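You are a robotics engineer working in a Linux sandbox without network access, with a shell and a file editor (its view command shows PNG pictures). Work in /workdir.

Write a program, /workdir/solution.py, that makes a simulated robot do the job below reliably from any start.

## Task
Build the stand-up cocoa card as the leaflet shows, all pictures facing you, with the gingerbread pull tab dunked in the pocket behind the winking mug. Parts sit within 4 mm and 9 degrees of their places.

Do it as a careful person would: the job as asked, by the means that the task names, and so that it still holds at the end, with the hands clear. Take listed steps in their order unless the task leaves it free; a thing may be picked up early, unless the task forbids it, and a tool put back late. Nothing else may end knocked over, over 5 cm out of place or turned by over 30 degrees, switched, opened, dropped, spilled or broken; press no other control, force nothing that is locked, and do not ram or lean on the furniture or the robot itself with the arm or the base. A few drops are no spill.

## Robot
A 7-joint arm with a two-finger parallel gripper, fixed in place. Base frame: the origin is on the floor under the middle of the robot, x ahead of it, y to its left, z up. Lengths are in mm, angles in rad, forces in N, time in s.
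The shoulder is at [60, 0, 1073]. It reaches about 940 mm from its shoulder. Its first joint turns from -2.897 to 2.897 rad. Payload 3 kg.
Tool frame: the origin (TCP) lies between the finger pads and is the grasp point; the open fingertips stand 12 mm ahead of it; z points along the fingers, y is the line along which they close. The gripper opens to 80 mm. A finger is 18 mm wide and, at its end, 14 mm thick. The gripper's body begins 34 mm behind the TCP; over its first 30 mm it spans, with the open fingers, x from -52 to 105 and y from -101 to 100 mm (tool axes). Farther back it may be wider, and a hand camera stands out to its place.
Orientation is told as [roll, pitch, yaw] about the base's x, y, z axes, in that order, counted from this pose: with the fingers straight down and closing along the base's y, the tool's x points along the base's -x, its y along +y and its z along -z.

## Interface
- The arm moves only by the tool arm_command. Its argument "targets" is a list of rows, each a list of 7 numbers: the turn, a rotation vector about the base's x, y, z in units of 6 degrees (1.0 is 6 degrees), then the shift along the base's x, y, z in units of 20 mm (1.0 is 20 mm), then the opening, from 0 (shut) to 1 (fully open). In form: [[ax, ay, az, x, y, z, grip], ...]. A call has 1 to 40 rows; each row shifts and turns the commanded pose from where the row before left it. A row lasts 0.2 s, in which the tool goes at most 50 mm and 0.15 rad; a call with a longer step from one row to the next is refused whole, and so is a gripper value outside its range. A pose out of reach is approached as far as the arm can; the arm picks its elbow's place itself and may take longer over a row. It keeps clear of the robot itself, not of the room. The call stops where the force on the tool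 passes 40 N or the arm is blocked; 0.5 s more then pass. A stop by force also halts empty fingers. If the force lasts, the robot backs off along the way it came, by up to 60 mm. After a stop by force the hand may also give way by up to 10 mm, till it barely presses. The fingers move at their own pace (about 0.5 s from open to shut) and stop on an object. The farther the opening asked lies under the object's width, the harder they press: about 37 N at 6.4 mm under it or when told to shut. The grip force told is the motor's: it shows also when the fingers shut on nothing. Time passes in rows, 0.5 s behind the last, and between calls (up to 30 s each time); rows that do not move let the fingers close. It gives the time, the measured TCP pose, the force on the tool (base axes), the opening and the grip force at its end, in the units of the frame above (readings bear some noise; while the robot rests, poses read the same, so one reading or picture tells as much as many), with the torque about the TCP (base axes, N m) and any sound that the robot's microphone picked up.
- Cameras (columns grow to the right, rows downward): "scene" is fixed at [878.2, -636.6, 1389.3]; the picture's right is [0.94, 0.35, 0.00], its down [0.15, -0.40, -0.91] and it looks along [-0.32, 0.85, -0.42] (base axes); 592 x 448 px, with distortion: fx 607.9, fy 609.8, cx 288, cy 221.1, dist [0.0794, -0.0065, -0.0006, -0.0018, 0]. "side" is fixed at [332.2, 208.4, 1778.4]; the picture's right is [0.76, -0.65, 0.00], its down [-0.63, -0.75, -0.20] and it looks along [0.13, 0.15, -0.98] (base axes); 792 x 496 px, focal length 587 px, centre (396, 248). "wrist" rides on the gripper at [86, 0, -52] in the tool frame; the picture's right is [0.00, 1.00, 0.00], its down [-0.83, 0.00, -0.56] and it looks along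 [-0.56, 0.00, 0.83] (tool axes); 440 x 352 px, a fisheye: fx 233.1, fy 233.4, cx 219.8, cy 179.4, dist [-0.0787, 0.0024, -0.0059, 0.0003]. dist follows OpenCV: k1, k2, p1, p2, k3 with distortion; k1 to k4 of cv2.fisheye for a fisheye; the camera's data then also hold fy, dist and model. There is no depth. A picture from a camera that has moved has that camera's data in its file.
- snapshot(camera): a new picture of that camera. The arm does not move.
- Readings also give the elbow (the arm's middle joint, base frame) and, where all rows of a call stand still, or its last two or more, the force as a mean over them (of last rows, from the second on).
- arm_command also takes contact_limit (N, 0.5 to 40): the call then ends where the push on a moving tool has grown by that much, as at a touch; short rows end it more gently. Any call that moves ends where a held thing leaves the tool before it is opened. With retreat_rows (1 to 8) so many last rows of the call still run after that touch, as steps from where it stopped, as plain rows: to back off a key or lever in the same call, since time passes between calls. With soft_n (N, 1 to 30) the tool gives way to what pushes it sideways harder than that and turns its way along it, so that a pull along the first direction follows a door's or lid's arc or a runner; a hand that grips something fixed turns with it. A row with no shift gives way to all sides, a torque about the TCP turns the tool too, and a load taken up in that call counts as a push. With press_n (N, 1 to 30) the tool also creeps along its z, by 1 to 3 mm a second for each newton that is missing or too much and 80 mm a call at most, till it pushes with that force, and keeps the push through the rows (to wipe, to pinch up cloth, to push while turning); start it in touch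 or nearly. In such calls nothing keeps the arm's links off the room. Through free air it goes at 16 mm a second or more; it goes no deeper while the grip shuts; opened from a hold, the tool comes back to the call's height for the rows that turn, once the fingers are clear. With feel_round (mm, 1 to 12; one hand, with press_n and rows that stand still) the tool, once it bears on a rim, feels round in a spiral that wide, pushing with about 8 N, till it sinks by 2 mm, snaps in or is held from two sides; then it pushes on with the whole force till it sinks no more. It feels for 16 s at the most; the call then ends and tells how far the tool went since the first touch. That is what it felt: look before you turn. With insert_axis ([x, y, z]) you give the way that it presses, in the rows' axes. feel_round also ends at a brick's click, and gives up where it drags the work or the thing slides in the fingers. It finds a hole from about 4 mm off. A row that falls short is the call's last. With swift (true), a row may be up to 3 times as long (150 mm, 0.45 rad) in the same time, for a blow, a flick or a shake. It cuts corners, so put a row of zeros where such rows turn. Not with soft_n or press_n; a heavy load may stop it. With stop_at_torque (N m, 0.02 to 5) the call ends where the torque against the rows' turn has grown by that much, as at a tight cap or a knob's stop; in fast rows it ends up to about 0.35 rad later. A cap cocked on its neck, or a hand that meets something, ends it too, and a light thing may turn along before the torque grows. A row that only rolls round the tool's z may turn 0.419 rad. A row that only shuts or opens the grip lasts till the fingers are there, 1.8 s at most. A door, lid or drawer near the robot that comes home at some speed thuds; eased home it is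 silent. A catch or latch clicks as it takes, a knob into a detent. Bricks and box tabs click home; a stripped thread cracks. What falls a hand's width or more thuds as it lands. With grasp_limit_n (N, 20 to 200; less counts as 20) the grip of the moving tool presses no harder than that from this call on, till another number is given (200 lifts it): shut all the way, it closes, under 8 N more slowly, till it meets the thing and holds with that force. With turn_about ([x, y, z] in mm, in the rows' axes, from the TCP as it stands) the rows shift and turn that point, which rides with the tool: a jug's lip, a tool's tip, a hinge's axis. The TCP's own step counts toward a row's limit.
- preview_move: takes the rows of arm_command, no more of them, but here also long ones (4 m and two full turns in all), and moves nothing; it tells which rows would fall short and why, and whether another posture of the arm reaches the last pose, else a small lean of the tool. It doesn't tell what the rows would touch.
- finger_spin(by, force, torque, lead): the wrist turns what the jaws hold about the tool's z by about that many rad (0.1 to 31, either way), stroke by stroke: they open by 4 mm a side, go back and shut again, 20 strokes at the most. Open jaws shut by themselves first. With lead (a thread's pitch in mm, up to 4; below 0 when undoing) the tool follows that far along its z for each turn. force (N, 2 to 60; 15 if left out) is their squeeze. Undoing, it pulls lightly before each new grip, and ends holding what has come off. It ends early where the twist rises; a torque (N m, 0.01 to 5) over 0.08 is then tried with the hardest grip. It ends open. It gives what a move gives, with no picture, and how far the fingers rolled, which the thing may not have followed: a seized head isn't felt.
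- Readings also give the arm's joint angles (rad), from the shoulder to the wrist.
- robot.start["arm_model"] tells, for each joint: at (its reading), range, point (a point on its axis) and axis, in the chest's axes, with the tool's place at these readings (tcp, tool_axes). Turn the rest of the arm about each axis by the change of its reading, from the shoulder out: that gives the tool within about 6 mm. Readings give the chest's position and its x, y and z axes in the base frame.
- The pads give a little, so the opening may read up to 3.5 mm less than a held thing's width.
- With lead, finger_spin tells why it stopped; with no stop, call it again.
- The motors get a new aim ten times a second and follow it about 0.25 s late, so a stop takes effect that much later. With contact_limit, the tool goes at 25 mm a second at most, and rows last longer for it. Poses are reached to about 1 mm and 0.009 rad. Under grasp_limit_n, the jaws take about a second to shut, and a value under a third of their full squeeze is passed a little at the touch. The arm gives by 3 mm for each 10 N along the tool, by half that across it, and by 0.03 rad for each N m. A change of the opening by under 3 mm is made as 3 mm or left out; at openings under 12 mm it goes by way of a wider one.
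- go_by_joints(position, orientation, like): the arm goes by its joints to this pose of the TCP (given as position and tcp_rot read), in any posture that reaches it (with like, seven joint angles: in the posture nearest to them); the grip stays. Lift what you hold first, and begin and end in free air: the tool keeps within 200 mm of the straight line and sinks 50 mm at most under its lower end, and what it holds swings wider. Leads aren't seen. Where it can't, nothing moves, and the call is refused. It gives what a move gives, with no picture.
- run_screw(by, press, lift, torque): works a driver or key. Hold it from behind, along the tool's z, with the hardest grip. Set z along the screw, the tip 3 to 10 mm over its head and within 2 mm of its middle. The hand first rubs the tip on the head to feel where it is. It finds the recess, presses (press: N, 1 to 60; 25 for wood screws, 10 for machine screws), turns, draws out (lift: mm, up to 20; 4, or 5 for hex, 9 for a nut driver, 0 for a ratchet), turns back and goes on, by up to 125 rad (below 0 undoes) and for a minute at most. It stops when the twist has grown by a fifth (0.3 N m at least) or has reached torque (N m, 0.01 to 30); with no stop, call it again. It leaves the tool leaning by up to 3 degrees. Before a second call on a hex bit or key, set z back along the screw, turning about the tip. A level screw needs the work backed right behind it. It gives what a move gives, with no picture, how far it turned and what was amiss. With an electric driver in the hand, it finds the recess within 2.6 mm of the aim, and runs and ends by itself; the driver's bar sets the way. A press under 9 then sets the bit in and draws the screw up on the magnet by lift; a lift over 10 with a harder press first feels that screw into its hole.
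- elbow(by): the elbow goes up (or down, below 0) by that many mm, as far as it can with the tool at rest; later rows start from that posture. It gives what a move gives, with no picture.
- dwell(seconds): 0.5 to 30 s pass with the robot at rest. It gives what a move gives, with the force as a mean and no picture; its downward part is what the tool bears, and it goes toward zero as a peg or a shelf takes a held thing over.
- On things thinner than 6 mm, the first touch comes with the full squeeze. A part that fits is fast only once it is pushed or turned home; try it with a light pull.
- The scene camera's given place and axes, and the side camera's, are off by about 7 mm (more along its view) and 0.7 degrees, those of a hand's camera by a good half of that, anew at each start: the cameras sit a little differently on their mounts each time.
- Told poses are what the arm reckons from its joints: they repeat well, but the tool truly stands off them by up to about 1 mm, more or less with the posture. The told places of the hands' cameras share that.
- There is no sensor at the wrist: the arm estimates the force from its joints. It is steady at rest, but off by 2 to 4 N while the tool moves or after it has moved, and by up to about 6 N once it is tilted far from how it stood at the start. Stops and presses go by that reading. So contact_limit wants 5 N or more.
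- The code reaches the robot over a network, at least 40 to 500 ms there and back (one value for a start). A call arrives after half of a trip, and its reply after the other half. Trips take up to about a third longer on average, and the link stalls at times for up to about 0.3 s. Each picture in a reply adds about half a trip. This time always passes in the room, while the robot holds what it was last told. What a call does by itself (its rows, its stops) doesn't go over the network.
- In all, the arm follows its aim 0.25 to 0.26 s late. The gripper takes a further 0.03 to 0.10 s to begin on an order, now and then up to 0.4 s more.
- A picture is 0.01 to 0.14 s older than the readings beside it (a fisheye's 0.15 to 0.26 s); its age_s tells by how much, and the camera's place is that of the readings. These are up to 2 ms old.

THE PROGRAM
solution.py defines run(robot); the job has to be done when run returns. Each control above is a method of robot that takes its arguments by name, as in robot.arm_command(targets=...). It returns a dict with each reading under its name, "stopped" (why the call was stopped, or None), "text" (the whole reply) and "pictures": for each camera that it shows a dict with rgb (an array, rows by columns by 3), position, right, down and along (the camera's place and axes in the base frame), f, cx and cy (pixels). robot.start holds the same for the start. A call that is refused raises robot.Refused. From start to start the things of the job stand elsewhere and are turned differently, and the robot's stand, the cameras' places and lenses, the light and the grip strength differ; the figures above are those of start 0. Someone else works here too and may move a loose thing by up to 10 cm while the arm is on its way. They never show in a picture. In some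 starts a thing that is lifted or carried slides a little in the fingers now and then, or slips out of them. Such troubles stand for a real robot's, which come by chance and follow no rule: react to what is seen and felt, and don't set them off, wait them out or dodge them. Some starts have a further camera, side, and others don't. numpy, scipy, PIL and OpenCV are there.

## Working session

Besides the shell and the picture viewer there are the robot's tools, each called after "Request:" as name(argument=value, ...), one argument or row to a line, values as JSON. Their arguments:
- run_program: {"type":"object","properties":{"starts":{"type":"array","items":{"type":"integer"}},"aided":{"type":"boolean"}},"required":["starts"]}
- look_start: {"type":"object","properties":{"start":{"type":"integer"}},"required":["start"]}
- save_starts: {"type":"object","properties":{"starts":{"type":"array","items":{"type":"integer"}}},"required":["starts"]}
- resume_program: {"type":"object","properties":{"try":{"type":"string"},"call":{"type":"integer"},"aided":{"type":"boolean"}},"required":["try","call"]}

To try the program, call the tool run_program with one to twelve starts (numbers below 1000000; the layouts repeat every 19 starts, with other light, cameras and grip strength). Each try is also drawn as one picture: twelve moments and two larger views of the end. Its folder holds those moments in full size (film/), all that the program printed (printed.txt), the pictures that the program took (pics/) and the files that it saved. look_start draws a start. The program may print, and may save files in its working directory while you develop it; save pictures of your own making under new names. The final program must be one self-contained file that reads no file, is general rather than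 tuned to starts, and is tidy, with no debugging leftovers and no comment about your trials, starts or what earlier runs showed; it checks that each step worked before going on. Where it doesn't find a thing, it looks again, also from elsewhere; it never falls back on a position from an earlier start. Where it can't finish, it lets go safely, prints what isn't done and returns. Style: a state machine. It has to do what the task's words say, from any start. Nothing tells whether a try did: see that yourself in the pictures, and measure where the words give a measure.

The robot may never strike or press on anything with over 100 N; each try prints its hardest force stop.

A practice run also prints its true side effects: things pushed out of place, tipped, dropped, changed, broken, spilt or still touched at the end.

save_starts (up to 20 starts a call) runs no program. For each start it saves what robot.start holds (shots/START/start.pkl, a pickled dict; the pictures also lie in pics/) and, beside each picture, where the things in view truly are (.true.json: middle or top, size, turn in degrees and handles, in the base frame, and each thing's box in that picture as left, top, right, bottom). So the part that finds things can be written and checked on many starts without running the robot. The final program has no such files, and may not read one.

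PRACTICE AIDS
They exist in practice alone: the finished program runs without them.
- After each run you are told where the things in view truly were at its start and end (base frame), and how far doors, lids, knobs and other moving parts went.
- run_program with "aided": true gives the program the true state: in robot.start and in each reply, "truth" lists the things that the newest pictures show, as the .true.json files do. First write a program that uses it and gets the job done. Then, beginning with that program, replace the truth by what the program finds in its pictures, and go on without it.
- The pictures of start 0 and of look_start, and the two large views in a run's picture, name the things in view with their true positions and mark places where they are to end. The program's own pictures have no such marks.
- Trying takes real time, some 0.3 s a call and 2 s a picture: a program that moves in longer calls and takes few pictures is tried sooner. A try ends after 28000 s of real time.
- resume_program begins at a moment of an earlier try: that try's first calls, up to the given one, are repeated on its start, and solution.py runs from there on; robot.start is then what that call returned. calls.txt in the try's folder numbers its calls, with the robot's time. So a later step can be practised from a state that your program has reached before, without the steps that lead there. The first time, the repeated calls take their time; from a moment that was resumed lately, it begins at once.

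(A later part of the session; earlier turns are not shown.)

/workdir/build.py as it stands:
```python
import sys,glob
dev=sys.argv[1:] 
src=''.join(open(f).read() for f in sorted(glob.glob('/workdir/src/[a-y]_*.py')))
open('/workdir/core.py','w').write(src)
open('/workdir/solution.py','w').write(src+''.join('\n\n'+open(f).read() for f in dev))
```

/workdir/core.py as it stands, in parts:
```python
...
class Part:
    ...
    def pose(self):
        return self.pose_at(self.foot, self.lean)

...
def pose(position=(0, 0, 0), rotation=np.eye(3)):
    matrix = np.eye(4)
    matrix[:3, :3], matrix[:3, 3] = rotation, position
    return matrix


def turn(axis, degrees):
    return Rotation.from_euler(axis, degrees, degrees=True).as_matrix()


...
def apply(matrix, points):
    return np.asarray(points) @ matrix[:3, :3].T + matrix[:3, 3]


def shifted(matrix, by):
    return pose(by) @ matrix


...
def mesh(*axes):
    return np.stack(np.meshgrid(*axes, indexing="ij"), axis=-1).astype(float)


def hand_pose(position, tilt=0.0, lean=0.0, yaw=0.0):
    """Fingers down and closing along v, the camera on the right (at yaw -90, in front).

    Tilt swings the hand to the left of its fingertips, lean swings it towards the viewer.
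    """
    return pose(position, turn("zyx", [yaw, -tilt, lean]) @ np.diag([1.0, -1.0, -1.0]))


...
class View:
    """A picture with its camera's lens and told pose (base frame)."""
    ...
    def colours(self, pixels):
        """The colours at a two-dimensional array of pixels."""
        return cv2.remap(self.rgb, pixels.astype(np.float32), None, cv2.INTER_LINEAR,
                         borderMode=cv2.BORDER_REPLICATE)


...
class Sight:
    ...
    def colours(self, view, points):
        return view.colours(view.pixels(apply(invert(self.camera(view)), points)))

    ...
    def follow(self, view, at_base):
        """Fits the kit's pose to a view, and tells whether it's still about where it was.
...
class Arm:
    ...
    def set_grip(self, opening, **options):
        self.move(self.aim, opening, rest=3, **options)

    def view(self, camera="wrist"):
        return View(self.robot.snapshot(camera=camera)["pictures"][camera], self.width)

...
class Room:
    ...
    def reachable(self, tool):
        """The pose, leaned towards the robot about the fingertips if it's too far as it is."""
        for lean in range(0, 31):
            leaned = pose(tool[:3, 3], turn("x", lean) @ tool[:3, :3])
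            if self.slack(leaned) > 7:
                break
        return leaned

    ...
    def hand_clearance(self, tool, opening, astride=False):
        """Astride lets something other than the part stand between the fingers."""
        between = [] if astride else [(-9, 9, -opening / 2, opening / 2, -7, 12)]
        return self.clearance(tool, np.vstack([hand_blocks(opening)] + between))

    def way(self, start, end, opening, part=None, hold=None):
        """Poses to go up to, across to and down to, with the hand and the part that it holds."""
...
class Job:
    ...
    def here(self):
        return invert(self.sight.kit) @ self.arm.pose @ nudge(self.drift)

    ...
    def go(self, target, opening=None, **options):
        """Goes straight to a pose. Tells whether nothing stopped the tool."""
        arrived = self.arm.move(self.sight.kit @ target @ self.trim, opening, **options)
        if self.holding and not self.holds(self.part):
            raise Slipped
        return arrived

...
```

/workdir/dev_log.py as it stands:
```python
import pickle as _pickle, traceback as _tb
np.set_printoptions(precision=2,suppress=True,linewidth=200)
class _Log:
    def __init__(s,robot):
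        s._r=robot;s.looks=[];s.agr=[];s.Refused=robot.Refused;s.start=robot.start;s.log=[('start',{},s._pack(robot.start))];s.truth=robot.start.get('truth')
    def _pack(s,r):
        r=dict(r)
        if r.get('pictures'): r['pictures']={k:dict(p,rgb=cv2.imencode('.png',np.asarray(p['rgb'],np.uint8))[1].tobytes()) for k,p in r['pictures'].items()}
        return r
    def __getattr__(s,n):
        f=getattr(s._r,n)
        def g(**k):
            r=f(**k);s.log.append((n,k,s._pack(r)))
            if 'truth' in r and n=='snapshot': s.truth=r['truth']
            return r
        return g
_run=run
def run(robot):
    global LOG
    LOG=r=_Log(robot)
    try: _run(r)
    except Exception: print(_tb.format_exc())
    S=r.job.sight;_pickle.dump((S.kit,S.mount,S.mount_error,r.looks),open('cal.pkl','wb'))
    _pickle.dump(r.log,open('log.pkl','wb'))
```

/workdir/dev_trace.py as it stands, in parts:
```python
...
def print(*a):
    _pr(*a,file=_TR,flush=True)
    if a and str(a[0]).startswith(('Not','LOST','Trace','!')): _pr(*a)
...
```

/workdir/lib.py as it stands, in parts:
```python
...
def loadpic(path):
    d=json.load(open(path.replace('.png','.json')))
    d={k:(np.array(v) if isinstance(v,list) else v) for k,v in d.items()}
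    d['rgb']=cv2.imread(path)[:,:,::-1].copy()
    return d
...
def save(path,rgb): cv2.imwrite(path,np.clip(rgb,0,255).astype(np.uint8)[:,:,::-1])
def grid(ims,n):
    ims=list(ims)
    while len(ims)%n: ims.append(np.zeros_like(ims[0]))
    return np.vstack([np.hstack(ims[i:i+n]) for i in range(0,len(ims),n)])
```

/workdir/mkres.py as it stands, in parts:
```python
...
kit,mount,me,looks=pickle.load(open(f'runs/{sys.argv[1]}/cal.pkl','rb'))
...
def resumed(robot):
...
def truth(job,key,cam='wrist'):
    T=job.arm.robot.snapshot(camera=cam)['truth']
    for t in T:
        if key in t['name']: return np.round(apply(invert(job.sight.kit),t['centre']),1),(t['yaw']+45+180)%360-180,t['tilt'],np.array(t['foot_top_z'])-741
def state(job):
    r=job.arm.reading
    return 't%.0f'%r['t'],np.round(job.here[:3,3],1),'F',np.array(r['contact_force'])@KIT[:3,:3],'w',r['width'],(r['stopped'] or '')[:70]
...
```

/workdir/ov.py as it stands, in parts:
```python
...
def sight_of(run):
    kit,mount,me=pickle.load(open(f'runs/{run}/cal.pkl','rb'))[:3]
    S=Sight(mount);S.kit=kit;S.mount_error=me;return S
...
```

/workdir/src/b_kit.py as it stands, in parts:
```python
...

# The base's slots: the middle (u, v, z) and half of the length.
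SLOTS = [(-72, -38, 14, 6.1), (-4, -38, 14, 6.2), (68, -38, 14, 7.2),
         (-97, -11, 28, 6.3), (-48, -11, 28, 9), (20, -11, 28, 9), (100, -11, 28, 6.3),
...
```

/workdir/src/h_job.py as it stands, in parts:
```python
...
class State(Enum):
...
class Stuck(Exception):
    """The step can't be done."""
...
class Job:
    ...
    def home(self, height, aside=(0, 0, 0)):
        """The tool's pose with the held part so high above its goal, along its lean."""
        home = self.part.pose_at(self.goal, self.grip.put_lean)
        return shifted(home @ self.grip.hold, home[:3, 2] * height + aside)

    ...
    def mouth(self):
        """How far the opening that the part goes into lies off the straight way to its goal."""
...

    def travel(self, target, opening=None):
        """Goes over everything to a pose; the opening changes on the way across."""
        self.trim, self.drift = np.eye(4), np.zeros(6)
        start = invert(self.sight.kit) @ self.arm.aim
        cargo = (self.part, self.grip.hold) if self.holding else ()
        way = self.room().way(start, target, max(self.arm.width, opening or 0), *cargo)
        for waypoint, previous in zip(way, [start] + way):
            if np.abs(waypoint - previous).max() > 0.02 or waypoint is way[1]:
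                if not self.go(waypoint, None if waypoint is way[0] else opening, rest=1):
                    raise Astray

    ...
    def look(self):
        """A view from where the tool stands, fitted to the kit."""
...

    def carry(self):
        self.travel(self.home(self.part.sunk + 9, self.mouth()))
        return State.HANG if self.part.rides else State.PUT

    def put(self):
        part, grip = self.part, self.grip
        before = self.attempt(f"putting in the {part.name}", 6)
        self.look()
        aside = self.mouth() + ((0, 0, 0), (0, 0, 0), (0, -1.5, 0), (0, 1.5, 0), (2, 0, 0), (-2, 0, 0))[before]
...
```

Request:
resume_program(
  try="021_start11",
  call=475,
  aided=true,
)

```text
start 11: the program ran to its end; ended at 782 s after 67 calls; force stops 0; side effects: none; picture: runs/022_start11/film.png
truly, at the start (base frame, mm): gingerbread man cutout middle [658.0, -7.0, 764.0], turned -45.0 degrees; tree biscuit cutout middle [630.0, 112.0, 767.0], turned -45.0 degrees; gingerbread girl cutout middle [583.0, 67.0, 766.0], turned -45.0 degrees; candy cane cutout middle [737.0, 5.0, 773.0], turned -45.0 degrees; snowflake cup cutout middle [311.0, 340.0, 770.0], turned -45.0 degrees; marshmallow cup cutout middle [219.0, 432.0, 770.0], turned -45.0 degrees; candy cane cutout middle [618.0, 32.0, 773.0], turned -45.0 degrees; cream topped mug cutout middle [376.0, 388.0, 777.0], turned -45.0 degrees; dotted mug cutout middle [270.0, 494.0, 773.0], turned -45.0 degrees; winking mug cutout middle [327.0, 443.0, 773.0], turned -45.0 degrees; speech bubble cutout middle [704.0, 39.0, 784.0], turned -45.0 degrees; gingerbread pull tab middle [665.0, 75.0, 784.0], turned -45.0 degrees; snowflake backdrop middle [397.0, 511.0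, 795.0], turned -45.0 degrees; folded greeting banner middle [739.0, 131.0, 773.0], turned -45.0 degrees; stepped card base middle [559.0, 304.0, 762.0], turned -45.0 degrees; green project board middle [530.0, 276.0, 755.0], turned -45.0 degrees
truly, at the end (base frame, mm): gingerbread man cutout middle [519.0, 256.0, 750.0], turned -45.0 degrees; tree biscuit cutout middle [531.0, 280.0, 768.0], turned -45.0 degrees; gingerbread girl cutout middle [581.0, 231.0, 767.0], turned -45.0 degrees; candy cane cutout middle [481.0, 368.0, 788.0], turned -45.0 degrees; snowflake cup cutout middle [518.0, 331.0, 785.0], turned -45.0 degrees; marshmallow cup cutout middle [392.0, 236.0, 742.0], turned 141.0 degrees; candy cane cutout middle [620.0, 229.0, 788.0], turned -45.0 degrees; cream topped mug cutout middle [513.0, 377.0, 806.0], turned -45.0 degrees; dotted mug cutout middle [559.0, 328.0, 802.0], turned -45.0 degrees; winking mug cutout middle [610.0, 283.0, 802.0], turned -45.0 degrees; speech bubble cutout middle [640.0, 248.0, 813.0], turned -45.0 degrees; gingerbread pull tab middle [615.0, 283.0, 829.0], turned -45.0 degrees; snowflake backdrop middle [590.0, 335.0, 824.0], turned -45.0 degrees; folded greeting banner middle [554.0, 372.0, 867.0], turned -45.0 degrees; green project board middle [531.0, 276.0, 755.0], turned -45.0 degrees; stepped card base middle [559.0, 305.0, 762.0], turned -45.0 degrees
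stroke (0, 0) -45 0 30 z13.2 moved [-2.1 -2.1  0. ] -12.0 now [ -82.6 -155.     0.4] -89.0
stroke (0, 0) -45 14 30 z13.2 moved [-0.7  0.7  0. ] -18.0 now [ -83.3 -154.3    0.4] -107.0
stroke (0, 0) -45 14 15 z13.9 moved [0. 0. 0.] -2.0 now [ -83.3 -154.3    0.4] -109.0
stroke [ 14.6 -25.3] -60.0 14 30 z13.2 moved [ 11.2 -15.6   0. ] -40.0 now [ -72.1 -169.9    0.4] -149.0
stroke [ 2.3 -8.1] -37.199999999999996 14 30 z13.2 moved [ 2.2 -6.4  0. ] -20.0 now [ -69.9 -176.3    0.4] -169.0
stroke [-0.1 -1.1] -13.2 14 30 z13.1 moved [0. 0. 0.] -7.0 now [ -69.9 -176.3    0.4] -176.0
E -207.6 30 [ -69.1 -201.1   46.5] F [ 1.  -1.1 -0.1] w 25.1  [ -69.9 -176.3    0.4] -176.0 90 [0. 2.]
E -207.6 -3.0 [ -69.9 -201.2   12.6] F [ 0.8 -0.4 -0.1] w 25.1  [ -69.9 -176.3    0.4] -176.0 90 [0. 2.]
E -198.6 -3.0 [ -69.6 -193.    12.8] F [-0.8 -6.9 -0.8] w 26.0  [ -70.6 -174.1    0.4] -175.0 90 [0. 2.]
E -194.6 10.1 [ -70.2 -187.5   26.8] F [ 2.  -0.5 -2.3] w 25.1  [ -70.6 -168.5    0.4] -174.0 90 [0. 2.]
E -187.3 22.2 [ -69.7 -181.3   38.3] F [ 0.8 -1.3 -0.6] w 25.1  [ -70.6 -168.5    0.4] -174.0 90 [0. 2.]
E -179.3 30.8 [ -70.2 -173.4   46. ] F [ 2.8 -2.1  0.6] w 25.1  [ -70.6 -168.5    0.4] -174.0 90 [0. 2.]
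E -163.5 30.8 [ -69.7 -157.5   47. ] F [ 2.3 -2.2  0.6] w 25.1  [ -70.6 -168.5    0.4] -174.0 90 [0. 2.]
t778 [ -69.6 -157.6   46.9] F [ 2.6 -2.5  0.7] w 0.0  [ -70.6 -168.5    0.4] -174.0 90 [0. 2.]
t780 [ -69.3 -157.6   66.6] F [ 2.8 -0.5 -0.3] w 0.0  [ -70.6 -168.5    0.4] -174.0 90 [0. 2.]
t782 [ -69.4 -180.1   90. ] F [ 0.8  0.2 -1.3] w 0.0  [ -70.6 -168.5    0.4] -174.0 90 [0. 2.]
```

```bash
cd /workdir && python3 - <<'E'
from rp import *
import glob
fs=sorted(glob.glob('runs/022_start11/pics/*wrist.png'))[-10:-4]
ims=[cv2.resize(cv2.imread(f)[150:310,140:310,::-1],None,fx=2.6,fy=2.6,interpolation=cv2.INTER_CUBIC) for f in fs]
save('v/a.png',grid(ims,3))
E
```

```text
(no output)
```

View /workdir/v/a.png

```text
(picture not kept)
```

```bash
cd /workdir && tail -1 runs/022_start11/calls.txt; cat > xlib.py <<'E'
class X:
    def __init__(s,robot,key):
        s.job=resumed(robot);s.arm=s.job.arm;s.robot=robot;s.key=key
        s.job.named['marshmallow cup'].foot=None;s.job.named['gingerbread man'].foot=None
    def card(s):
        t=truth(s.job,s.key);return t[0],t[1]
    def path(s,targets,pace=2.,opening=None):
        job,arm=s.job,s.arm;rows=[]
        if opening is not None: arm.opening=opening
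        for t in targets:
            t=job.sight.kit@t
            swing = Rotation.from_matrix(t[:3, :3] @ arm.aim[:3, :3].T).as_rotvec();shift=(t-arm.aim)[:3,3]
            n=int(max(np.linalg.norm(shift)/pace,np.linalg.norm(swing)/0.06))+1
            rows+=[np.r_[np.degrees(swing)/6/n,shift/20/n,arm.opening/80].tolist()]*n;arm.aim=t
        while rows:
            arm.reading=s.robot.arm_command(targets=rows[:40]);rows=rows[40:]
    def stroke(s,by,twist=0,yaw=0,w=14,at=(0,0),dz=0.9,say=False):
        job=s.job;c,y=s.card();p=c[:2]+at
        job.go(hand_pose((*p,22),yaw=yaw),w,rest=1)
        job.go(hand_pose((*p,8),yaw=yaw),pace=2,contact_limit=5);z=job.here[2,3]-dz
        job.go(hand_pose((*p,z),yaw=yaw))
        s.path([hand_pose((*(p+by),z),yaw=yaw+twist)],2.5)
        job.go(hand_pose((*(p+by),30),yaw=yaw+twist))
        c2,y2=s.card()
        if say: print('stroke',by,twist,w,'z%.1f'%z,'moved',c2-c,y2-y,'now',c2,y2)
    def bring(s,u,v,yaw):
        for k in range(5):
            c,y=s.card();e=(yaw-y+180)%360-180;by=np.array([u,v])-c[:2]
            if abs(e)<7 and abs(by[1])<1.5 and abs(by[0])<20: break
            s.stroke(by*1.15,np.clip(e*1.7,-70,70),yaw=-20,at=(0,3))
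        return s.card()
E
cat > x1.py <<'E'
def run(robot):
    x=X(robot,'marsh');job,arm=x.job,x.arm;L=50.5
    for lam,ratio,pace in ((30,0.3,1.5),(38,0.3,1.5),(22,0.4,1.5),(30,0.7,1.5),(30,0.3,5)):
        c,y=x.bring(-70,-194.5+25.2-12,180);top=c[1]-L/2
        def tool(v,z,w=25):
            T=hand_pose((0,0,0),lean=lam);cl=turn('x',lam)[:,1]
            return shifted(T,np.array([c[0],v,z])-11.3*T[:3,2]+w/2*cl)
        job.go(tool(top-6,30),25,rest=1);job.go(tool(top-5,-9),pace=2,contact_limit=5)
        z0=apply(job.here,(0,12.5,11.3))[2]+0.8;v0=top-z0*np.tan(np.radians(lam))+1.5
        print('lam',lam,ratio,pace,'card',c,y,'z0 %.1f'%z0)
        for h in (0,4,10,20):
            x.path([tool(top-5,z0),tool(v0,z0)] if h==0 else [tool(v0+h*ratio+h*h/100,z0+h)],pace if h else 1.5);t=truth(job,'marsh');print('   h',h,'E',apply(job.here,(0,12.5,11.3))[1:],t[0],t[3])
        job.go(tool(top-12,20),pace=5);job.go(hand_pose((-70,-180,60)))
E
cat xlib.py x1.py > x2.py; python3 mkres.py 017_start11 x2.py
```

```text
542 782.2 s snapshot
```

Request:
resume_program(
  try="022_start11",
  call=542,
  aided=true,
)

```text
start 11: the program ran to its end; ended at 903 s after 118 calls; force stops 0; side effects: none; picture: runs/023_start11/film.png
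truly, at the start (base frame, mm): gingerbread man cutout middle [658.0, -7.0, 764.0], turned -45.0 degrees; tree biscuit cutout middle [630.0, 112.0, 767.0], turned -45.0 degrees; gingerbread girl cutout middle [583.0, 67.0, 766.0], turned -45.0 degrees; candy cane cutout middle [737.0, 5.0, 773.0], turned -45.0 degrees; snowflake cup cutout middle [311.0, 340.0, 770.0], turned -45.0 degrees; marshmallow cup cutout middle [219.0, 432.0, 770.0], turned -45.0 degrees; candy cane cutout middle [618.0, 32.0, 773.0], turned -45.0 degrees; cream topped mug cutout middle [376.0, 388.0, 777.0], turned -45.0 degrees; dotted mug cutout middle [270.0, 494.0, 773.0], turned -45.0 degrees; winking mug cutout middle [327.0, 443.0, 773.0], turned -45.0 degrees; speech bubble cutout middle [704.0, 39.0, 784.0], turned -45.0 degrees; gingerbread pull tab middle [665.0, 75.0, 784.0], turned -45.0 degrees; snowflake backdrop middle [397.0, 511.0, 795.0], turned -45.0 degrees; folded greeting banner middle [739.0, 131.0, 773.0], turned -45.0 degrees; stepped card base middle [559.0, 304.0, 762.0], turned -45.0 degrees; green project board middle [530.0, 276.0, 755.0], turned -45.0 degrees
truly, at the end (base frame, mm): gingerbread man cutout middle [519.0, 256.0, 750.0], turned -45.0 degrees; tree biscuit cutout middle [531.0, 280.0, 768.0], turned -45.0 degrees; gingerbread girl cutout middle [581.0, 231.0, 767.0], turned -45.0 degrees; candy cane cutout middle [481.0, 368.0, 788.0], turned -45.0 degrees; snowflake cup cutout middle [518.0, 331.0, 785.0], turned -45.0 degrees; marshmallow cup cutout middle [387.0, 231.0, 742.0], turned 137.0 degrees; candy cane cutout middle [620.0, 229.0, 788.0], turned -45.0 degrees; cream topped mug cutout middle [513.0, 377.0, 806.0], turned -45.0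 degrees; dotted mug cutout middle [559.0, 328.0, 802.0], turned -45.0 degrees; winking mug cutout middle [610.0, 283.0, 802.0], turned -45.0 degrees; speech bubble cutout middle [640.0, 248.0, 813.0], turned -45.0 degrees; gingerbread pull tab middle [615.0, 283.0, 829.0], turned -45.0 degrees; snowflake backdrop middle [590.0, 335.0, 824.0], turned -45.0 degrees; folded greeting banner middle [554.0, 372.0, 867.0], turned -45.0 degrees; green project board middle [531.0, 276.0, 755.0], turned -45.0 degrees; stepped card base middle [559.0, 305.0, 762.0], turned -45.0 degrees
lam 30 0.3 1.5 card [ -69.3 -181.2    0.4] 177.0 z0 -2.6
   h 0 E [-203.6   -2.8] [ -70.  -177.7    0.4] [0. 2.]
   h 4 E [-202.1    1.3] [ -69.9 -174.8    0.4] [0. 2.]
   h 10 E [-199.2    6.9] [ -69.9 -174.8    0.4] [0. 2.]
   h 20 E [-193.1   16.4] [ -69.9 -174.8    0.4] [0. 2.]
lam 38 0.3 1.5 card [ -70.  -180.5    0.4] 179.0 z0 -1.1
   h 0 E [-203.4   -1.3] [ -70.  -177.7    0.4] [0. 2.]
   h 4 E [-202.     2.3] [ -70.7 -175.6    0.4] [0. 2.]
   h 10 E [-199.3    8.7] [ -70.7 -175.6    0.4] [0. 2.]
   h 20 E [-193.    18.5] [ -70.7 -175.6    0.4] [0. 2.]
lam 22 0.4 1.5 card [ -69.3 -181.2    0.4] -180.0 z0 -4.3
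   h 0 E [-203.1   -4.5] [ -69.2 -178.4    0.4] [0. 2.]
   h 4 E [-200.8   -0.2] [ -69.2 -174.1    0.4] [0. 2.]
   h 10 E [-197.2    5.7] [ -69.2 -172.7    0.4] [0. 2.]
   h 20 E [-190.2   14.9] [ -69.2 -172.7    0.4] [0. 2.]
lam 30 0.7 1.5 card [ -70.  -181.9    0.4] 179.0 z0 -2.4
   h 0 E [-204.2   -2.7] [ -70.  -179.1    0.4] [0. 2.]
   h 4 E [-201.6    1.3] [ -69.9 -174.8    0.4] [0. 2.]
   h 10 E [-196.2    7.4] [ -69.9 -173.4    0.4] [0. 2.]
   h 20 E [-186.6   16.9] [ -69.9 -173.4    0.4] [0. 2.]
lam 30 0.3 5 card [ -70.7 -181.2    0.4] 178.0 z0 -2.5
   h 0 E [-203.5   -2.3] [ -70.7 -178.4    0.4] [0. 2.]
   h 4 E [-202.1    1. ] [ -70.7 -175.6    0.4] [0. 2.]
   h 10 E [-200.2    7.2] [ -70.7 -175.6    0.4] [0. 2.]
   h 20 E [-193.3   17.3] [ -70.7 -175.6    0.4] [0. 2.]
```

```bash
cd /workdir && tail -1 runs/023_start11/calls.txt; cat > x1.py <<'E'
def run(robot):
    x=X(robot,'marsh');job,arm=x.job,x.arm;L=50.5
    for k in range(3): x.stroke(np.array([55,2.]),0,w=0,yaw=0 if k<2 else -20)
    c,y=x.bring(90,-180,180);print(c,y)
    job.go(hand_pose((c[0],c[1]+L/2+20,30)),0,rest=1)
    job.go(hand_pose((c[0],c[1]+L/2+20,8)),pace=2,contact_limit=5);z=job.here[2,3]+0.6
    job.go(hand_pose((c[0],c[1]+L/2+20,z)))
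    for v in (-175,-186,-194):
        x.path([hand_pose((c[0],v+14,z))],3);print(v,*truth(job,'marsh'))
    job.go(hand_pose((c[0],-200,50)),rest=1);print(*truth(job,'marsh'))
    job.go(hand_pose((c[0]-40,-240,60)),40,rest=1);print(*truth(job,'marsh'))
    for lam in (50,60,70):
      for yaw in (0,-180):
        rows=[];a=arm.aim
        for t in (hand_pose((c[0],-230,150),yaw=yaw*0.5),hand_pose((c[0],-230,150),yaw=yaw),hand_pose((c[0],-250,60),yaw=yaw,lean=lam),hand_pose((c[0],-245,-5),yaw=yaw,lean=lam)):
            t=job.sight.kit@t
            swing=Rotation.from_matrix(t[:3,:3]@a[:3,:3].T).as_rotvec();rows.append(np.r_[np.degrees(swing)/6,(t-a)[:3,3]/20,0.3].tolist());a=t
        print(lam,yaw,robot.preview_move(targets=rows)['text'][:220])
E
cat xlib.py x1.py > x2.py; python3 mkres.py 017_start11 x2.py
```

```text
660 902.7 s arm_command
```

Request:
resume_program(
  try="023_start11",
  call=660,
  aided=true,
)

```text
start 11: the program ran to its end; ended at 952 s after 50 calls; force stops 0; side effects: none; picture: runs/024_start11/film.png
truly, at the start (base frame, mm): gingerbread man cutout middle [658.0, -7.0, 764.0], turned -45.0 degrees; tree biscuit cutout middle [630.0, 112.0, 767.0], turned -45.0 degrees; gingerbread girl cutout middle [583.0, 67.0, 766.0], turned -45.0 degrees; candy cane cutout middle [737.0, 5.0, 773.0], turned -45.0 degrees; snowflake cup cutout middle [311.0, 340.0, 770.0], turned -45.0 degrees; marshmallow cup cutout middle [219.0, 432.0, 770.0], turned -45.0 degrees; candy cane cutout middle [618.0, 32.0, 773.0], turned -45.0 degrees; cream topped mug cutout middle [376.0, 388.0, 777.0], turned -45.0 degrees; dotted mug cutout middle [270.0, 494.0, 773.0], turned -45.0 degrees; winking mug cutout middle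 [327.0, 443.0, 773.0], turned -45.0 degrees; speech bubble cutout middle [704.0, 39.0, 784.0], turned -45.0 degrees; gingerbread pull tab middle [665.0, 75.0, 784.0], turned -45.0 degrees; snowflake backdrop middle [397.0, 511.0, 795.0], turned -45.0 degrees; folded greeting banner middle [739.0, 131.0, 773.0], turned -45.0 degrees; stepped card base middle [559.0, 304.0, 762.0], turned -45.0 degrees; green project board middle [530.0, 276.0, 755.0], turned -45.0 degrees
truly, at the end (base frame, mm): gingerbread man cutout middle [519.0, 256.0, 750.0], turned -45.0 degrees; tree biscuit cutout middle [531.0, 280.0, 768.0], turned -45.0 degrees; gingerbread girl cutout middle [581.0, 231.0, 767.0], turned -45.0 degrees; candy cane cutout middle [481.0, 368.0, 788.0], turned -45.0 degrees; snowflake cup cutout middle [518.0, 331.0, 785.0], turned -45.0 degrees; marshmallow cup cutout middle [470.0, 88.0, 737.0], turned 135.0 degrees; candy cane cutout middle [620.0, 229.0, 788.0], turned -45.0 degrees; cream topped mug cutout middle [513.0, 377.0, 806.0], turned -45.0 degrees; dotted mug cutout middle [559.0, 328.0, 802.0], turned -45.0 degrees; winking mug cutout middle [610.0, 283.0, 802.0], turned -45.0 degrees; speech bubble cutout middle [640.0, 248.0, 813.0], turned -45.0 degrees; gingerbread pull tab middle [615.0, 283.0, 829.0], turned -45.0 degrees; snowflake backdrop middle [590.0, 335.0, 824.0], turned -45.0 degrees; folded greeting banner middle [554.0, 372.0, 867.0], turned -45.0 degrees; green project board middle [531.0, 276.0, 755.0], turned -45.0 degrees; stepped card base middle [559.0, 305.0, 762.0], turned -45.0 degrees
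[  89.1 -178.8    0.4] 178.0
-175 [  89.8 -199.3   -0.6] -179.0 114 [-11.  12.]
-186 [  89.1 -207.1   -2.6] -180.0 108 [-11.   7.]
-194 [  89.  -215.6   -4.6] -180.0 104 [-11.   4.]
[  89.  -218.4   -4.6] -180.0 104 [-11.   4.]
[  89.  -218.4   -4.6] -180.0 104 [-11.   4.]
50 0 every row is in reach
50 -180 every row is in reach
60 0 would fall short: row 3, 4 (row 3: joint 5, 7 at its end (1 is at the shoulder); short by 5.0 mm and 0.052 rad; another posture of the arm reaches the last pose)
60 -180 every row is in reach
70 0 every row is in reach
70 -180 every row is in reach
```

```bash
cd /workdir && tail -1 runs/024_start11/calls.txt; cat > t21.py <<'E'
from ov import *
import glob,json
from lib import loadpic
S=sight_of('017_start11')
f=sorted(glob.glob('runs/024_start11/pics/*wrist.png'))[-1]
v=View(loadpic(f),40);print(S.follow(v,False))
us,vs=np.arange(20,160,0.25),np.arange(-270,-170,0.25)
im=S.colours(v,mesh(us,vs[::-1],[-11])[:,:,0].transpose(1,0,2)).astype(np.uint8).copy()
for t in range(-270,-170,10): cv2.putText(im,str(t),(0,int((-170-t)*4)+4),0,0.4,(255,0,255));im[min(int((-170-t)*4),399),35:50]=(255,0,255)
save('v/a.png',np.hstack([im,cv2.resize(v.rgb.astype(np.uint8),(500,400))]))
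E
python3 t21.py
```

```text
710 951.8 s preview_move
True
```

View /workdir/v/a.png

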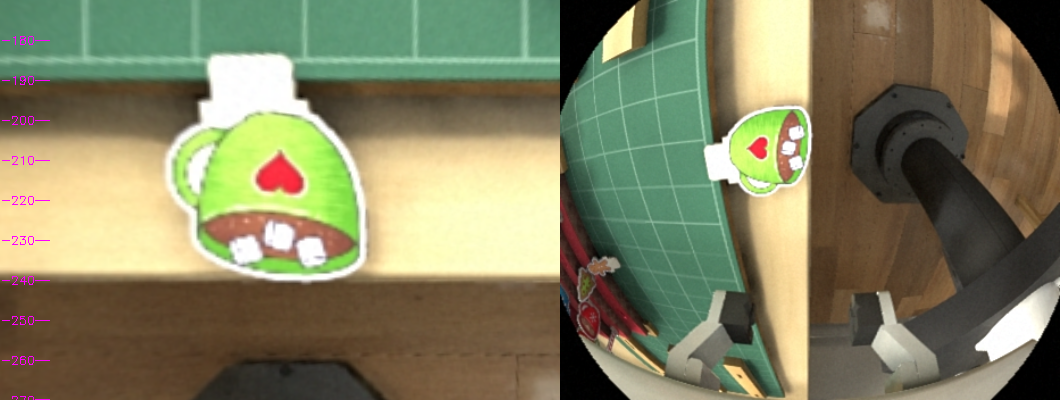

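```bash
cd /workdir && cat > x1.py <<'E'
def run(robot):
    x=X(robot,'marsh');job,arm=x.job,x.arm;L=50.5
    for k in range(3):
        c,y=x.card();dv=-240-13+L/2-c[1]
        if abs(dv)<1.5: break
        p=c[:2]+(0,2)
        job.go(hand_pose((*p,22)),0,rest=1)
        job.go(hand_pose((*p,-5)),pace=2,contact_limit=5);z=job.here[2,3]-0.9
        job.go(hand_pose((*p,z)));x.path([hand_pose((p[0],p[1]+dv*1.1,z))],2.5);job.go(hand_pose((p[0],p[1]+dv*1.1,30)))
        print(z,dv,*truth(job,'marsh'))
    c,y=x.card();top=c[1]-L/2;lam=50;w=30
    job.go(hand_pose((c[0],-240,120),yaw=-90),w);job.go(hand_pose((c[0],-240,120),yaw=-180))
    def tool(v,z):
        T=hand_pose((0,0,0),lean=lam,yaw=-180);cl=turn('x',lam)[:,1]
        return shifted(T,np.array([c[0],v,z])-11.3*T[:3,2]+w/2*cl)
    def say(): print('E',apply(job.here,(0,-arm.width/2,11.3))[1:],*state(job)[2:],*truth(job,'marsh'))
    job.go(tool(top-12,30),rest=1);job.go(tool(top-12,-24),pace=4,contact_limit=6);say()
    job.go(tool(-243,-24),pace=2,contact_limit=6);say()
    x.path([tool(-243,-12)]);say()
    x.path([tool(-242,-2)]);say()
    foot=top+L+2;th=np.radians(90-lam);s=14
    x.path([tool(foot-(L-s)*np.cos(th),-11+(L-s)*np.sin(th))]);say()
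    arm.set_grip(0);say()
    job.go(shifted(job.here,(0,0,25)),pace=3);say()
    job.go(hand_pose((c[0],-200,90),yaw=-180));say()
    job.go(hand_pose((c[0],-160,90),yaw=-90));job.go(hand_pose((c[0],-160,90)),rest=1);say();print(job.here[:3,3])
    for V in (568,618,668,718,768):
      for U in (100,200,300):
        o=''
        for yaw in (0,-180):
          for lam in (45,50,55,60,70):
            rows=[];a=arm.aim;kit=pose(np.array([60,0,741])+turn('z',-45)@[U,V,0],turn('z',-45))
            for t in (hand_pose((0,-230,120),yaw=yaw*0.5),hand_pose((0,-230,120),yaw=yaw),hand_pose((0,-260,50),yaw=yaw,lean=lam),hand_pose((0,-265,-8),yaw=yaw,lean=lam),hand_pose((0,-235,30),yaw=yaw,lean=lam)):
                t=kit@t
                swing=Rotation.from_matrix(t[:3,:3]@a[:3,:3].T).as_rotvec();rows.append(np.r_[np.degrees(swing)/6,(t-a)[:3,3]/20,0.3].tolist());a=t
            r=robot.preview_move(targets=rows);o+='.' if 'every' in r['text'] else 'X'
          o+=' '
        print(V,U,o)
    print(r.keys(),{k:v for k,v in r.items() if k!='pictures'})
E
cat xlib.py x1.py > x2.py; python3 mkres.py 017_start11 x2.py
```

```text
(no output)
```

Request:
resume_program(
  try="024_start11",
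  call=704,
  aided=true,
)

```text
start 11: the program ran to its end; ended at 1012 s after 194 calls; force stops 0; side effects: sc cup green is still touched; picture: runs/025_start11/film.png
truly, at the start (base frame, mm): gingerbread man cutout middle [658.0, -7.0, 764.0], turned -45.0 degrees; tree biscuit cutout middle [630.0, 112.0, 767.0], turned -45.0 degrees; gingerbread girl cutout middle [583.0, 67.0, 766.0], turned -45.0 degrees; candy cane cutout middle [737.0, 5.0, 773.0], turned -45.0 degrees; snowflake cup cutout middle [311.0, 340.0, 770.0], turned -45.0 degrees; marshmallow cup cutout middle [219.0, 432.0, 770.0], turned -45.0 degrees; candy cane cutout middle [618.0, 32.0, 773.0], turned -45.0 degrees; cream topped mug cutout middle [376.0, 388.0, 777.0], turned -45.0 degrees; dotted mug cutout middle [270.0, 494.0, 773.0], turned -45.0 degrees; winking mug cutout middle [327.0, 443.0, 773.0], turned -45.0 degrees; speech bubble cutout middle [704.0, 39.0, 784.0], turned -45.0 degrees; gingerbread pull tab middle [665.0, 75.0, 784.0], turned -45.0 degrees; snowflake backdrop middle [397.0, 511.0, 795.0], turned -45.0 degrees; folded greeting banner middle [739.0, 131.0, 773.0], turned -45.0 degrees; stepped card base middle [559.0, 304.0, 762.0], turned -45.0 degrees; green project board middle [530.0, 276.0, 755.0], turned -45.0 degrees
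truly, at the end (base frame, mm): gingerbread man cutout middle [519.0, 256.0, 750.0], turned -45.0 degrees; tree biscuit cutout middle [531.0, 280.0, 768.0], turned -45.0 degrees; gingerbread girl cutout middle [581.0, 231.0, 767.0], turned -45.0 degrees; candy cane cutout middle [481.0, 368.0, 788.0], turned -45.0 degrees; snowflake cup cutout middle [518.0, 332.0, 785.0], turned -45.0 degrees; marshmallow cup cutout middle [512.0, 132.0, 807.0], turned -45.0 degrees; candy cane cutout middle [621.0, 229.0, 788.0], turned -45.0 degrees; cream topped mug cutout middle [514.0, 378.0, 806.0], turned -45.0 degrees; dotted mug cutout middle [560.0, 328.0, 802.0], turned -45.0 degrees; winking mug cutout middle [611.0, 283.0, 802.0], turned -45.0 degrees; speech bubble cutout middle [640.0, 248.0, 813.0], turned -45.0 degrees; gingerbread pull tab middle [615.0, 283.0, 829.0], turned -45.0 degrees; snowflake backdrop middle [590.0, 335.0, 824.0], turned -45.0 degrees; folded greeting banner middle [554.0, 373.0, 867.0], turned -45.0 degrees; green project board middle [531.0, 276.0, 755.0], turned -45.0 degrees; stepped card base middle [560.0, 305.0, 762.0], turned -45.0 degrees
truth', 'pictures']) {'stopped': None, 'text': 'every row is in reach', 'every row is in reach': '', 'truth': [{'name': 'gingerbread man cutout', 'centre': [519.0, 256.0, 750.0], 'size': [21.0, 2.0, 39.0], 'yaw': -45.0, 'tilt': 64, 'foot_top_z': [741.0, 760.0]}, {'name': 'tree biscuit cutout', 'centre': [531.0, 280.0, 768.0], 'size': [28.0, 2.0, 44.0], 'yaw': -45.0, 'tilt': 0, 'foot_top_z': [746.0, 790.0]}, {'name': 'gingerbread girl cutout', 'centre': [581.0, 231.0, 767.0], 'size': [22.0, 2.0, 42.0], 'yaw': -45.0, 'tilt': 0, 'foot_top_z': [746.0, 788.0]}, {'name': 'candy cane cutout', 'centre': [481.0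, 368.0, 788.0], 'size': [23.0, 2.0, 58.0], 'yaw': -45.0, 'tilt': 0, 'foot_top_z': [759.0, 817.0]}, {'name': 'snowflake cup cutout', 'centre': [518.0, 332.0, 785.0], 'size': [43.0, 2.0, 50.0], 'yaw': -45.0, 'tilt': 0, 'foot_top_z': [759.0, 810.0]}, {'name': 'marshmallow cup cutout', 'centre': [512.0, 132.0, 807.0], 'size': [45.0, 2.0, 51.0], 'yaw': -45.0, 'tilt': 2, 'foot_top_z': [781.0, 833.0]}, {'name': 'candy cane cutout', 'centre': [621.0, 229.0, 788.0], 'size': [23.0, 2.0, 58.0], 'yaw': -45.0, 'tilt': 0, 'foot_top_z': [759.0, 817.0]}, {'name': 'cream topped mug cutout', 'centre': [514.0, 378.0, 806.0], 'size': [48.0, 2.0, 65.0], 'yaw': -45.0, 'tilt': 6, 'foot_top_z': [774.0, 839.0]}, {'name': 'dotted mug cutout', 'centre': [560.0, 328.0, 802.0], 'size': [47.0, 2.0, 56.0], 'yaw': -45.0, 'tilt': 0, 'foot_top_z': [774.0, 830.0]}, {'name': 'winking mug cutout', 'centre': [611.0, 283.0, 802.0], 'size': [50.0, 9.0, 58.0], 'yaw': -45.0, 'tilt': 3, 'foot_top_z': [773.0, 831.0]}, {'name': 'speech bubble cutout', 'centre': [640.0, 248.0, 813.0], 'size': [30.0, 2.0, 80.0], 'yaw': -45.0, 'tilt': 0, 'foot_top_z': [774.0, 853.0]}, {'name': 'gingerbread pull tab', 'centre': [615.0, 283.0, 829.0], 'size': [17.0, 2.0, 80.0], 'yaw': -45.0, 'tilt': 6, 'foot_top_z': [789.0, 869.0]}, {'name': 'snowflake backdrop', 'centre': [590.0, 335.0, 824.0], 'size': [229.0, 2.0, 102.0], 'yaw': -45.0, 'tilt': 0, 'foot_top_z': [773.0, 875.0]}, {'name': 'folded greeting banner', 'centre': [554.0, 373.0, 867.0], 'size': [110.0, 7.0, 20.0], 'yaw': -45.0, 'tilt': 0, 'foot_top_z': [857.0, 877.0]}, {'name': 'green project board', 'centre': [531.0, 276.0, 755.0], 'size': [780.0, 310.0, 51.0], 'yaw': -45.0, 'tilt': 0, 'foot_top_z': [730.0, 781.0]}, {'name': 'stepped card base', 'centre': [560.0, 305.0, 762.0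], 'size': [229.0, 102.0, 42.0], 'yaw': -45.0, 'tilt': 0, 'foot_top_z': [741.0, 783.0]}]}
```

```bash
cd /workdir && cut -c1-190 runs/025_start11/printed.txt | head -30
```

```text
12.497135324958412 -9.349999999999994 [  89.  -221.2   -5.6] -180.0 103 [-12.   3.]
10.997135324958299 -6.550000000000011 [  89.7 -223.4  -10.6] -180.0 90 [-11.  -9.]
2.197135324958117 -4.349999999999994 [  90.4 -228.3  -10.6] 179.0 90 [-11.  -9.]
E [-266.6  -24.9] F [ 1.8 -1.7  0.6] w 30.1  [  90.4 -228.3  -10.6] 179.0 90 [-11.  -9.]
E [-245.3  -25. ] F [-0.1 -4.6 -1. ] w 30.4  [  90.4 -228.3  -10.6] 179.0 90 [-11.  -9.]
E [-245.2  -13.1] F [ 2.9 -2.9 -2.3] w 30.4  [  90.4 -225.5   -7.6] -180.0 84 [-11.  -3.]
E [-242.8   -3. ] F [ 1.7 -1.1 -1.3] w 30.1  [  90.4 -221.2   -3.6] -178.0 75 [-12.   5.]
E [-230.6   11.2] F [ 2.5 -2.1 -1.8] w 30.1  [  91.2 -217.7    5.4] -177.0 52 [-12.  23.]
E [-224.2   20.3] F [ 1.3 -5.5 -1.7] w 3.4  [  91.2 -213.5    9.4] -179.0 37 [-12.  32.]
E [-221.6   47. ] F [ 1.1 -1.3  0.2] w 1.6  [  90.5 -208.5   38.4] -178.0 50 [22. 57.]
E [-198.9   80. ] F [ 1.3 -1.  -0.2] w 1.6  [  90.5 -197.2   65.4] -180.0 3 [40. 93.]
E [-157.9   79.6] F [0.2 0.9 1. ] w 1.6  [  87.8 -157.6   65.4] 0.0 2 [40. 92.]
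[  90.2 -158.6   90.9]
568 100 XXXXX ....X 
568 200 .XXXX ..... 
568 300 ..XXX ..... 
618 100 XXXXX ..... 
618 200 ..XXX ..... 
618 300 ...XX ..... 
668 100 .XXXX ..... 
668 200 ..XXX ..... 
668 300 ...XX ..... 
718 100 .XXXX ....X 
718 200 ...XX ..... 
718 300 ....X ..... 
768 100 ..XXX ....X 
768 200 ...XX ..... 
768 300 ....X ..... 
dict_keys(['stopped', 'text', 'every row is in reach', 'truth', 'pictures']) {'stopped': None, 'text': 'every row is in reach', 'every row is in reach': '', 'truth': [{'name': 'gingerbread m
```

```bash
cd /workdir && python3 - <<'E'
import re
s=open('src/h_job.py').read()
s=s.replace('''    def travel(self, target, opening=None):
        """Goes over everything to a pose; the opening changes on the way across."""
''','''    def travel(self, target, opening=None, passing=False):
        """Goes over everything to a pose, or in passing only above it. The opening changes on the way."""
''')
s=s.replace('''        for waypoint, previous in zip(way, [start] + way):
            if np.abs''','''        for waypoint, previous in zip(way[:2] if passing else way, [start] + way):
            if np.abs''')
s=s.replace('''    def carry(self):
        self.travel(self.home(self.part.sunk + 9, self.mouth()))
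''','''    def carry(self):
        """Goes along the free lane rather than over the other parts, and to the base from its front."""
        over = self.home(self.part.sunk + 9, self.mouth())
        if self.part is not self.backdrop:
            for tool in (self.here, over):
                self.travel(pose((tool[0, 3], LANE, self.here[2, 3]), tool[:3, :3]), passing=True)
        self.travel(over)
''')
open('src/h_job.py','w').write(s)
s=open('src/b_kit.py').read()
s=s.replace('''
# The base's slots''','''LANE = -114     # the v of the free lane between the card racks

# The base's slots''')
open('src/b_kit.py','w').write(s)
E
cat > dev_drop.py <<'E'
import random,json
def _drops():
    carry=Job.carry
    def c(self):
        if 'rng' not in LOG.__dict__:
            LOG.rng=random.Random(int(sum(LOG.start['position'])*10)+SEED);LOG.pick=set(range(LOG.rng.randrange(3),14,3));LOG.rec=[]
        k=self.parts.index(self.part)
        if k not in LOG.pick: return carry(self)
        LOG.pick.discard(k)
        over=self.home(self.part.sunk+9,self.mouth());h=self.here
        legs=[abs(h[1,3]-LANE),abs(h[0,3]-over[0,3]),abs(over[1,3]-LANE)] if self.part is not self.backdrop else [260]
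        LOG.left=LOG.rng.uniform(0.02,0.98)*sum(legs)
        if LOG.rng.random()<ONBASE: LOG.left=sum(legs)-LOG.rng.uniform(0.02,0.7)*legs[-1]
        move=self.arm.move
        def m(target,opening=None,**kw):
            a=self.arm.aim;d=np.linalg.norm((target-a)[:2,3])
            if d<LOG.left: LOG.left-=d;return move(target,opening,**kw)
            n=int(d/35)+1;row=((target-a)[:3,3]/20/n).tolist();j=int(round(LOG.left/d*n))
            self.arm.reading=LOG.arm_command(targets=[[0,0,0]+row+[0.]]*max(j-1,0)+[[0,0,0]+row+[0.12]]*min(2,n-max(j-1,0)))
            self.arm.aim=self.arm.pose;self.arm.opening=10;self.arm.set_grip(12);self.arm.set_grip(0);raise Slipped
        self.arm.move=m
        try: return carry(self)
        finally: del self.arm.move
    Job.carry=c
_drops()
E
cat > dev_shots.py <<'E'
SEED=0;ONBASE=0.25
def _search(self):
    at=self.here[:3,3].copy();idx=[]
    for du,dv,yaw in ((-45,-45,0),(45,-45,0),(45,45,0),(-45,45,0)):
        room=self.room();tool=hand_pose((0,0,0),tilt=20,yaw=yaw)
        tool=room.reachable(shifted(tool,np.array([at[0]+du+10,at[1]+dv,175])-(tool@self.sight.eye)[:3,3]))
        while room.hand_clearance(tool,80)<11: tool=room.reachable(shifted(tool,(0,0,5)))
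        self.travel(tool,80);self.look();idx.append(len(LOG.log)-1)
    self.arm.view('scene')
    LOG.rec.append(dict(name=self.part.name,at=at,idx=idx,feet={p.name:(p.foot,p.lean,p.face) for p in self.parts},placed=[p.name for p in self.placed],truth=LOG.log[idx[0]][2]['truth']+LOG.truth))
    _pickle.dump(LOG.rec,open('rec.pkl','wb'))
    raise Stuck('lost')
Job.search=_search
Job.inspect=lambda self:State.DONE
E
python3 build.py dev_trace.py dev_log.py dev_drop.py dev_shots.py
```

```text
(no output)
```

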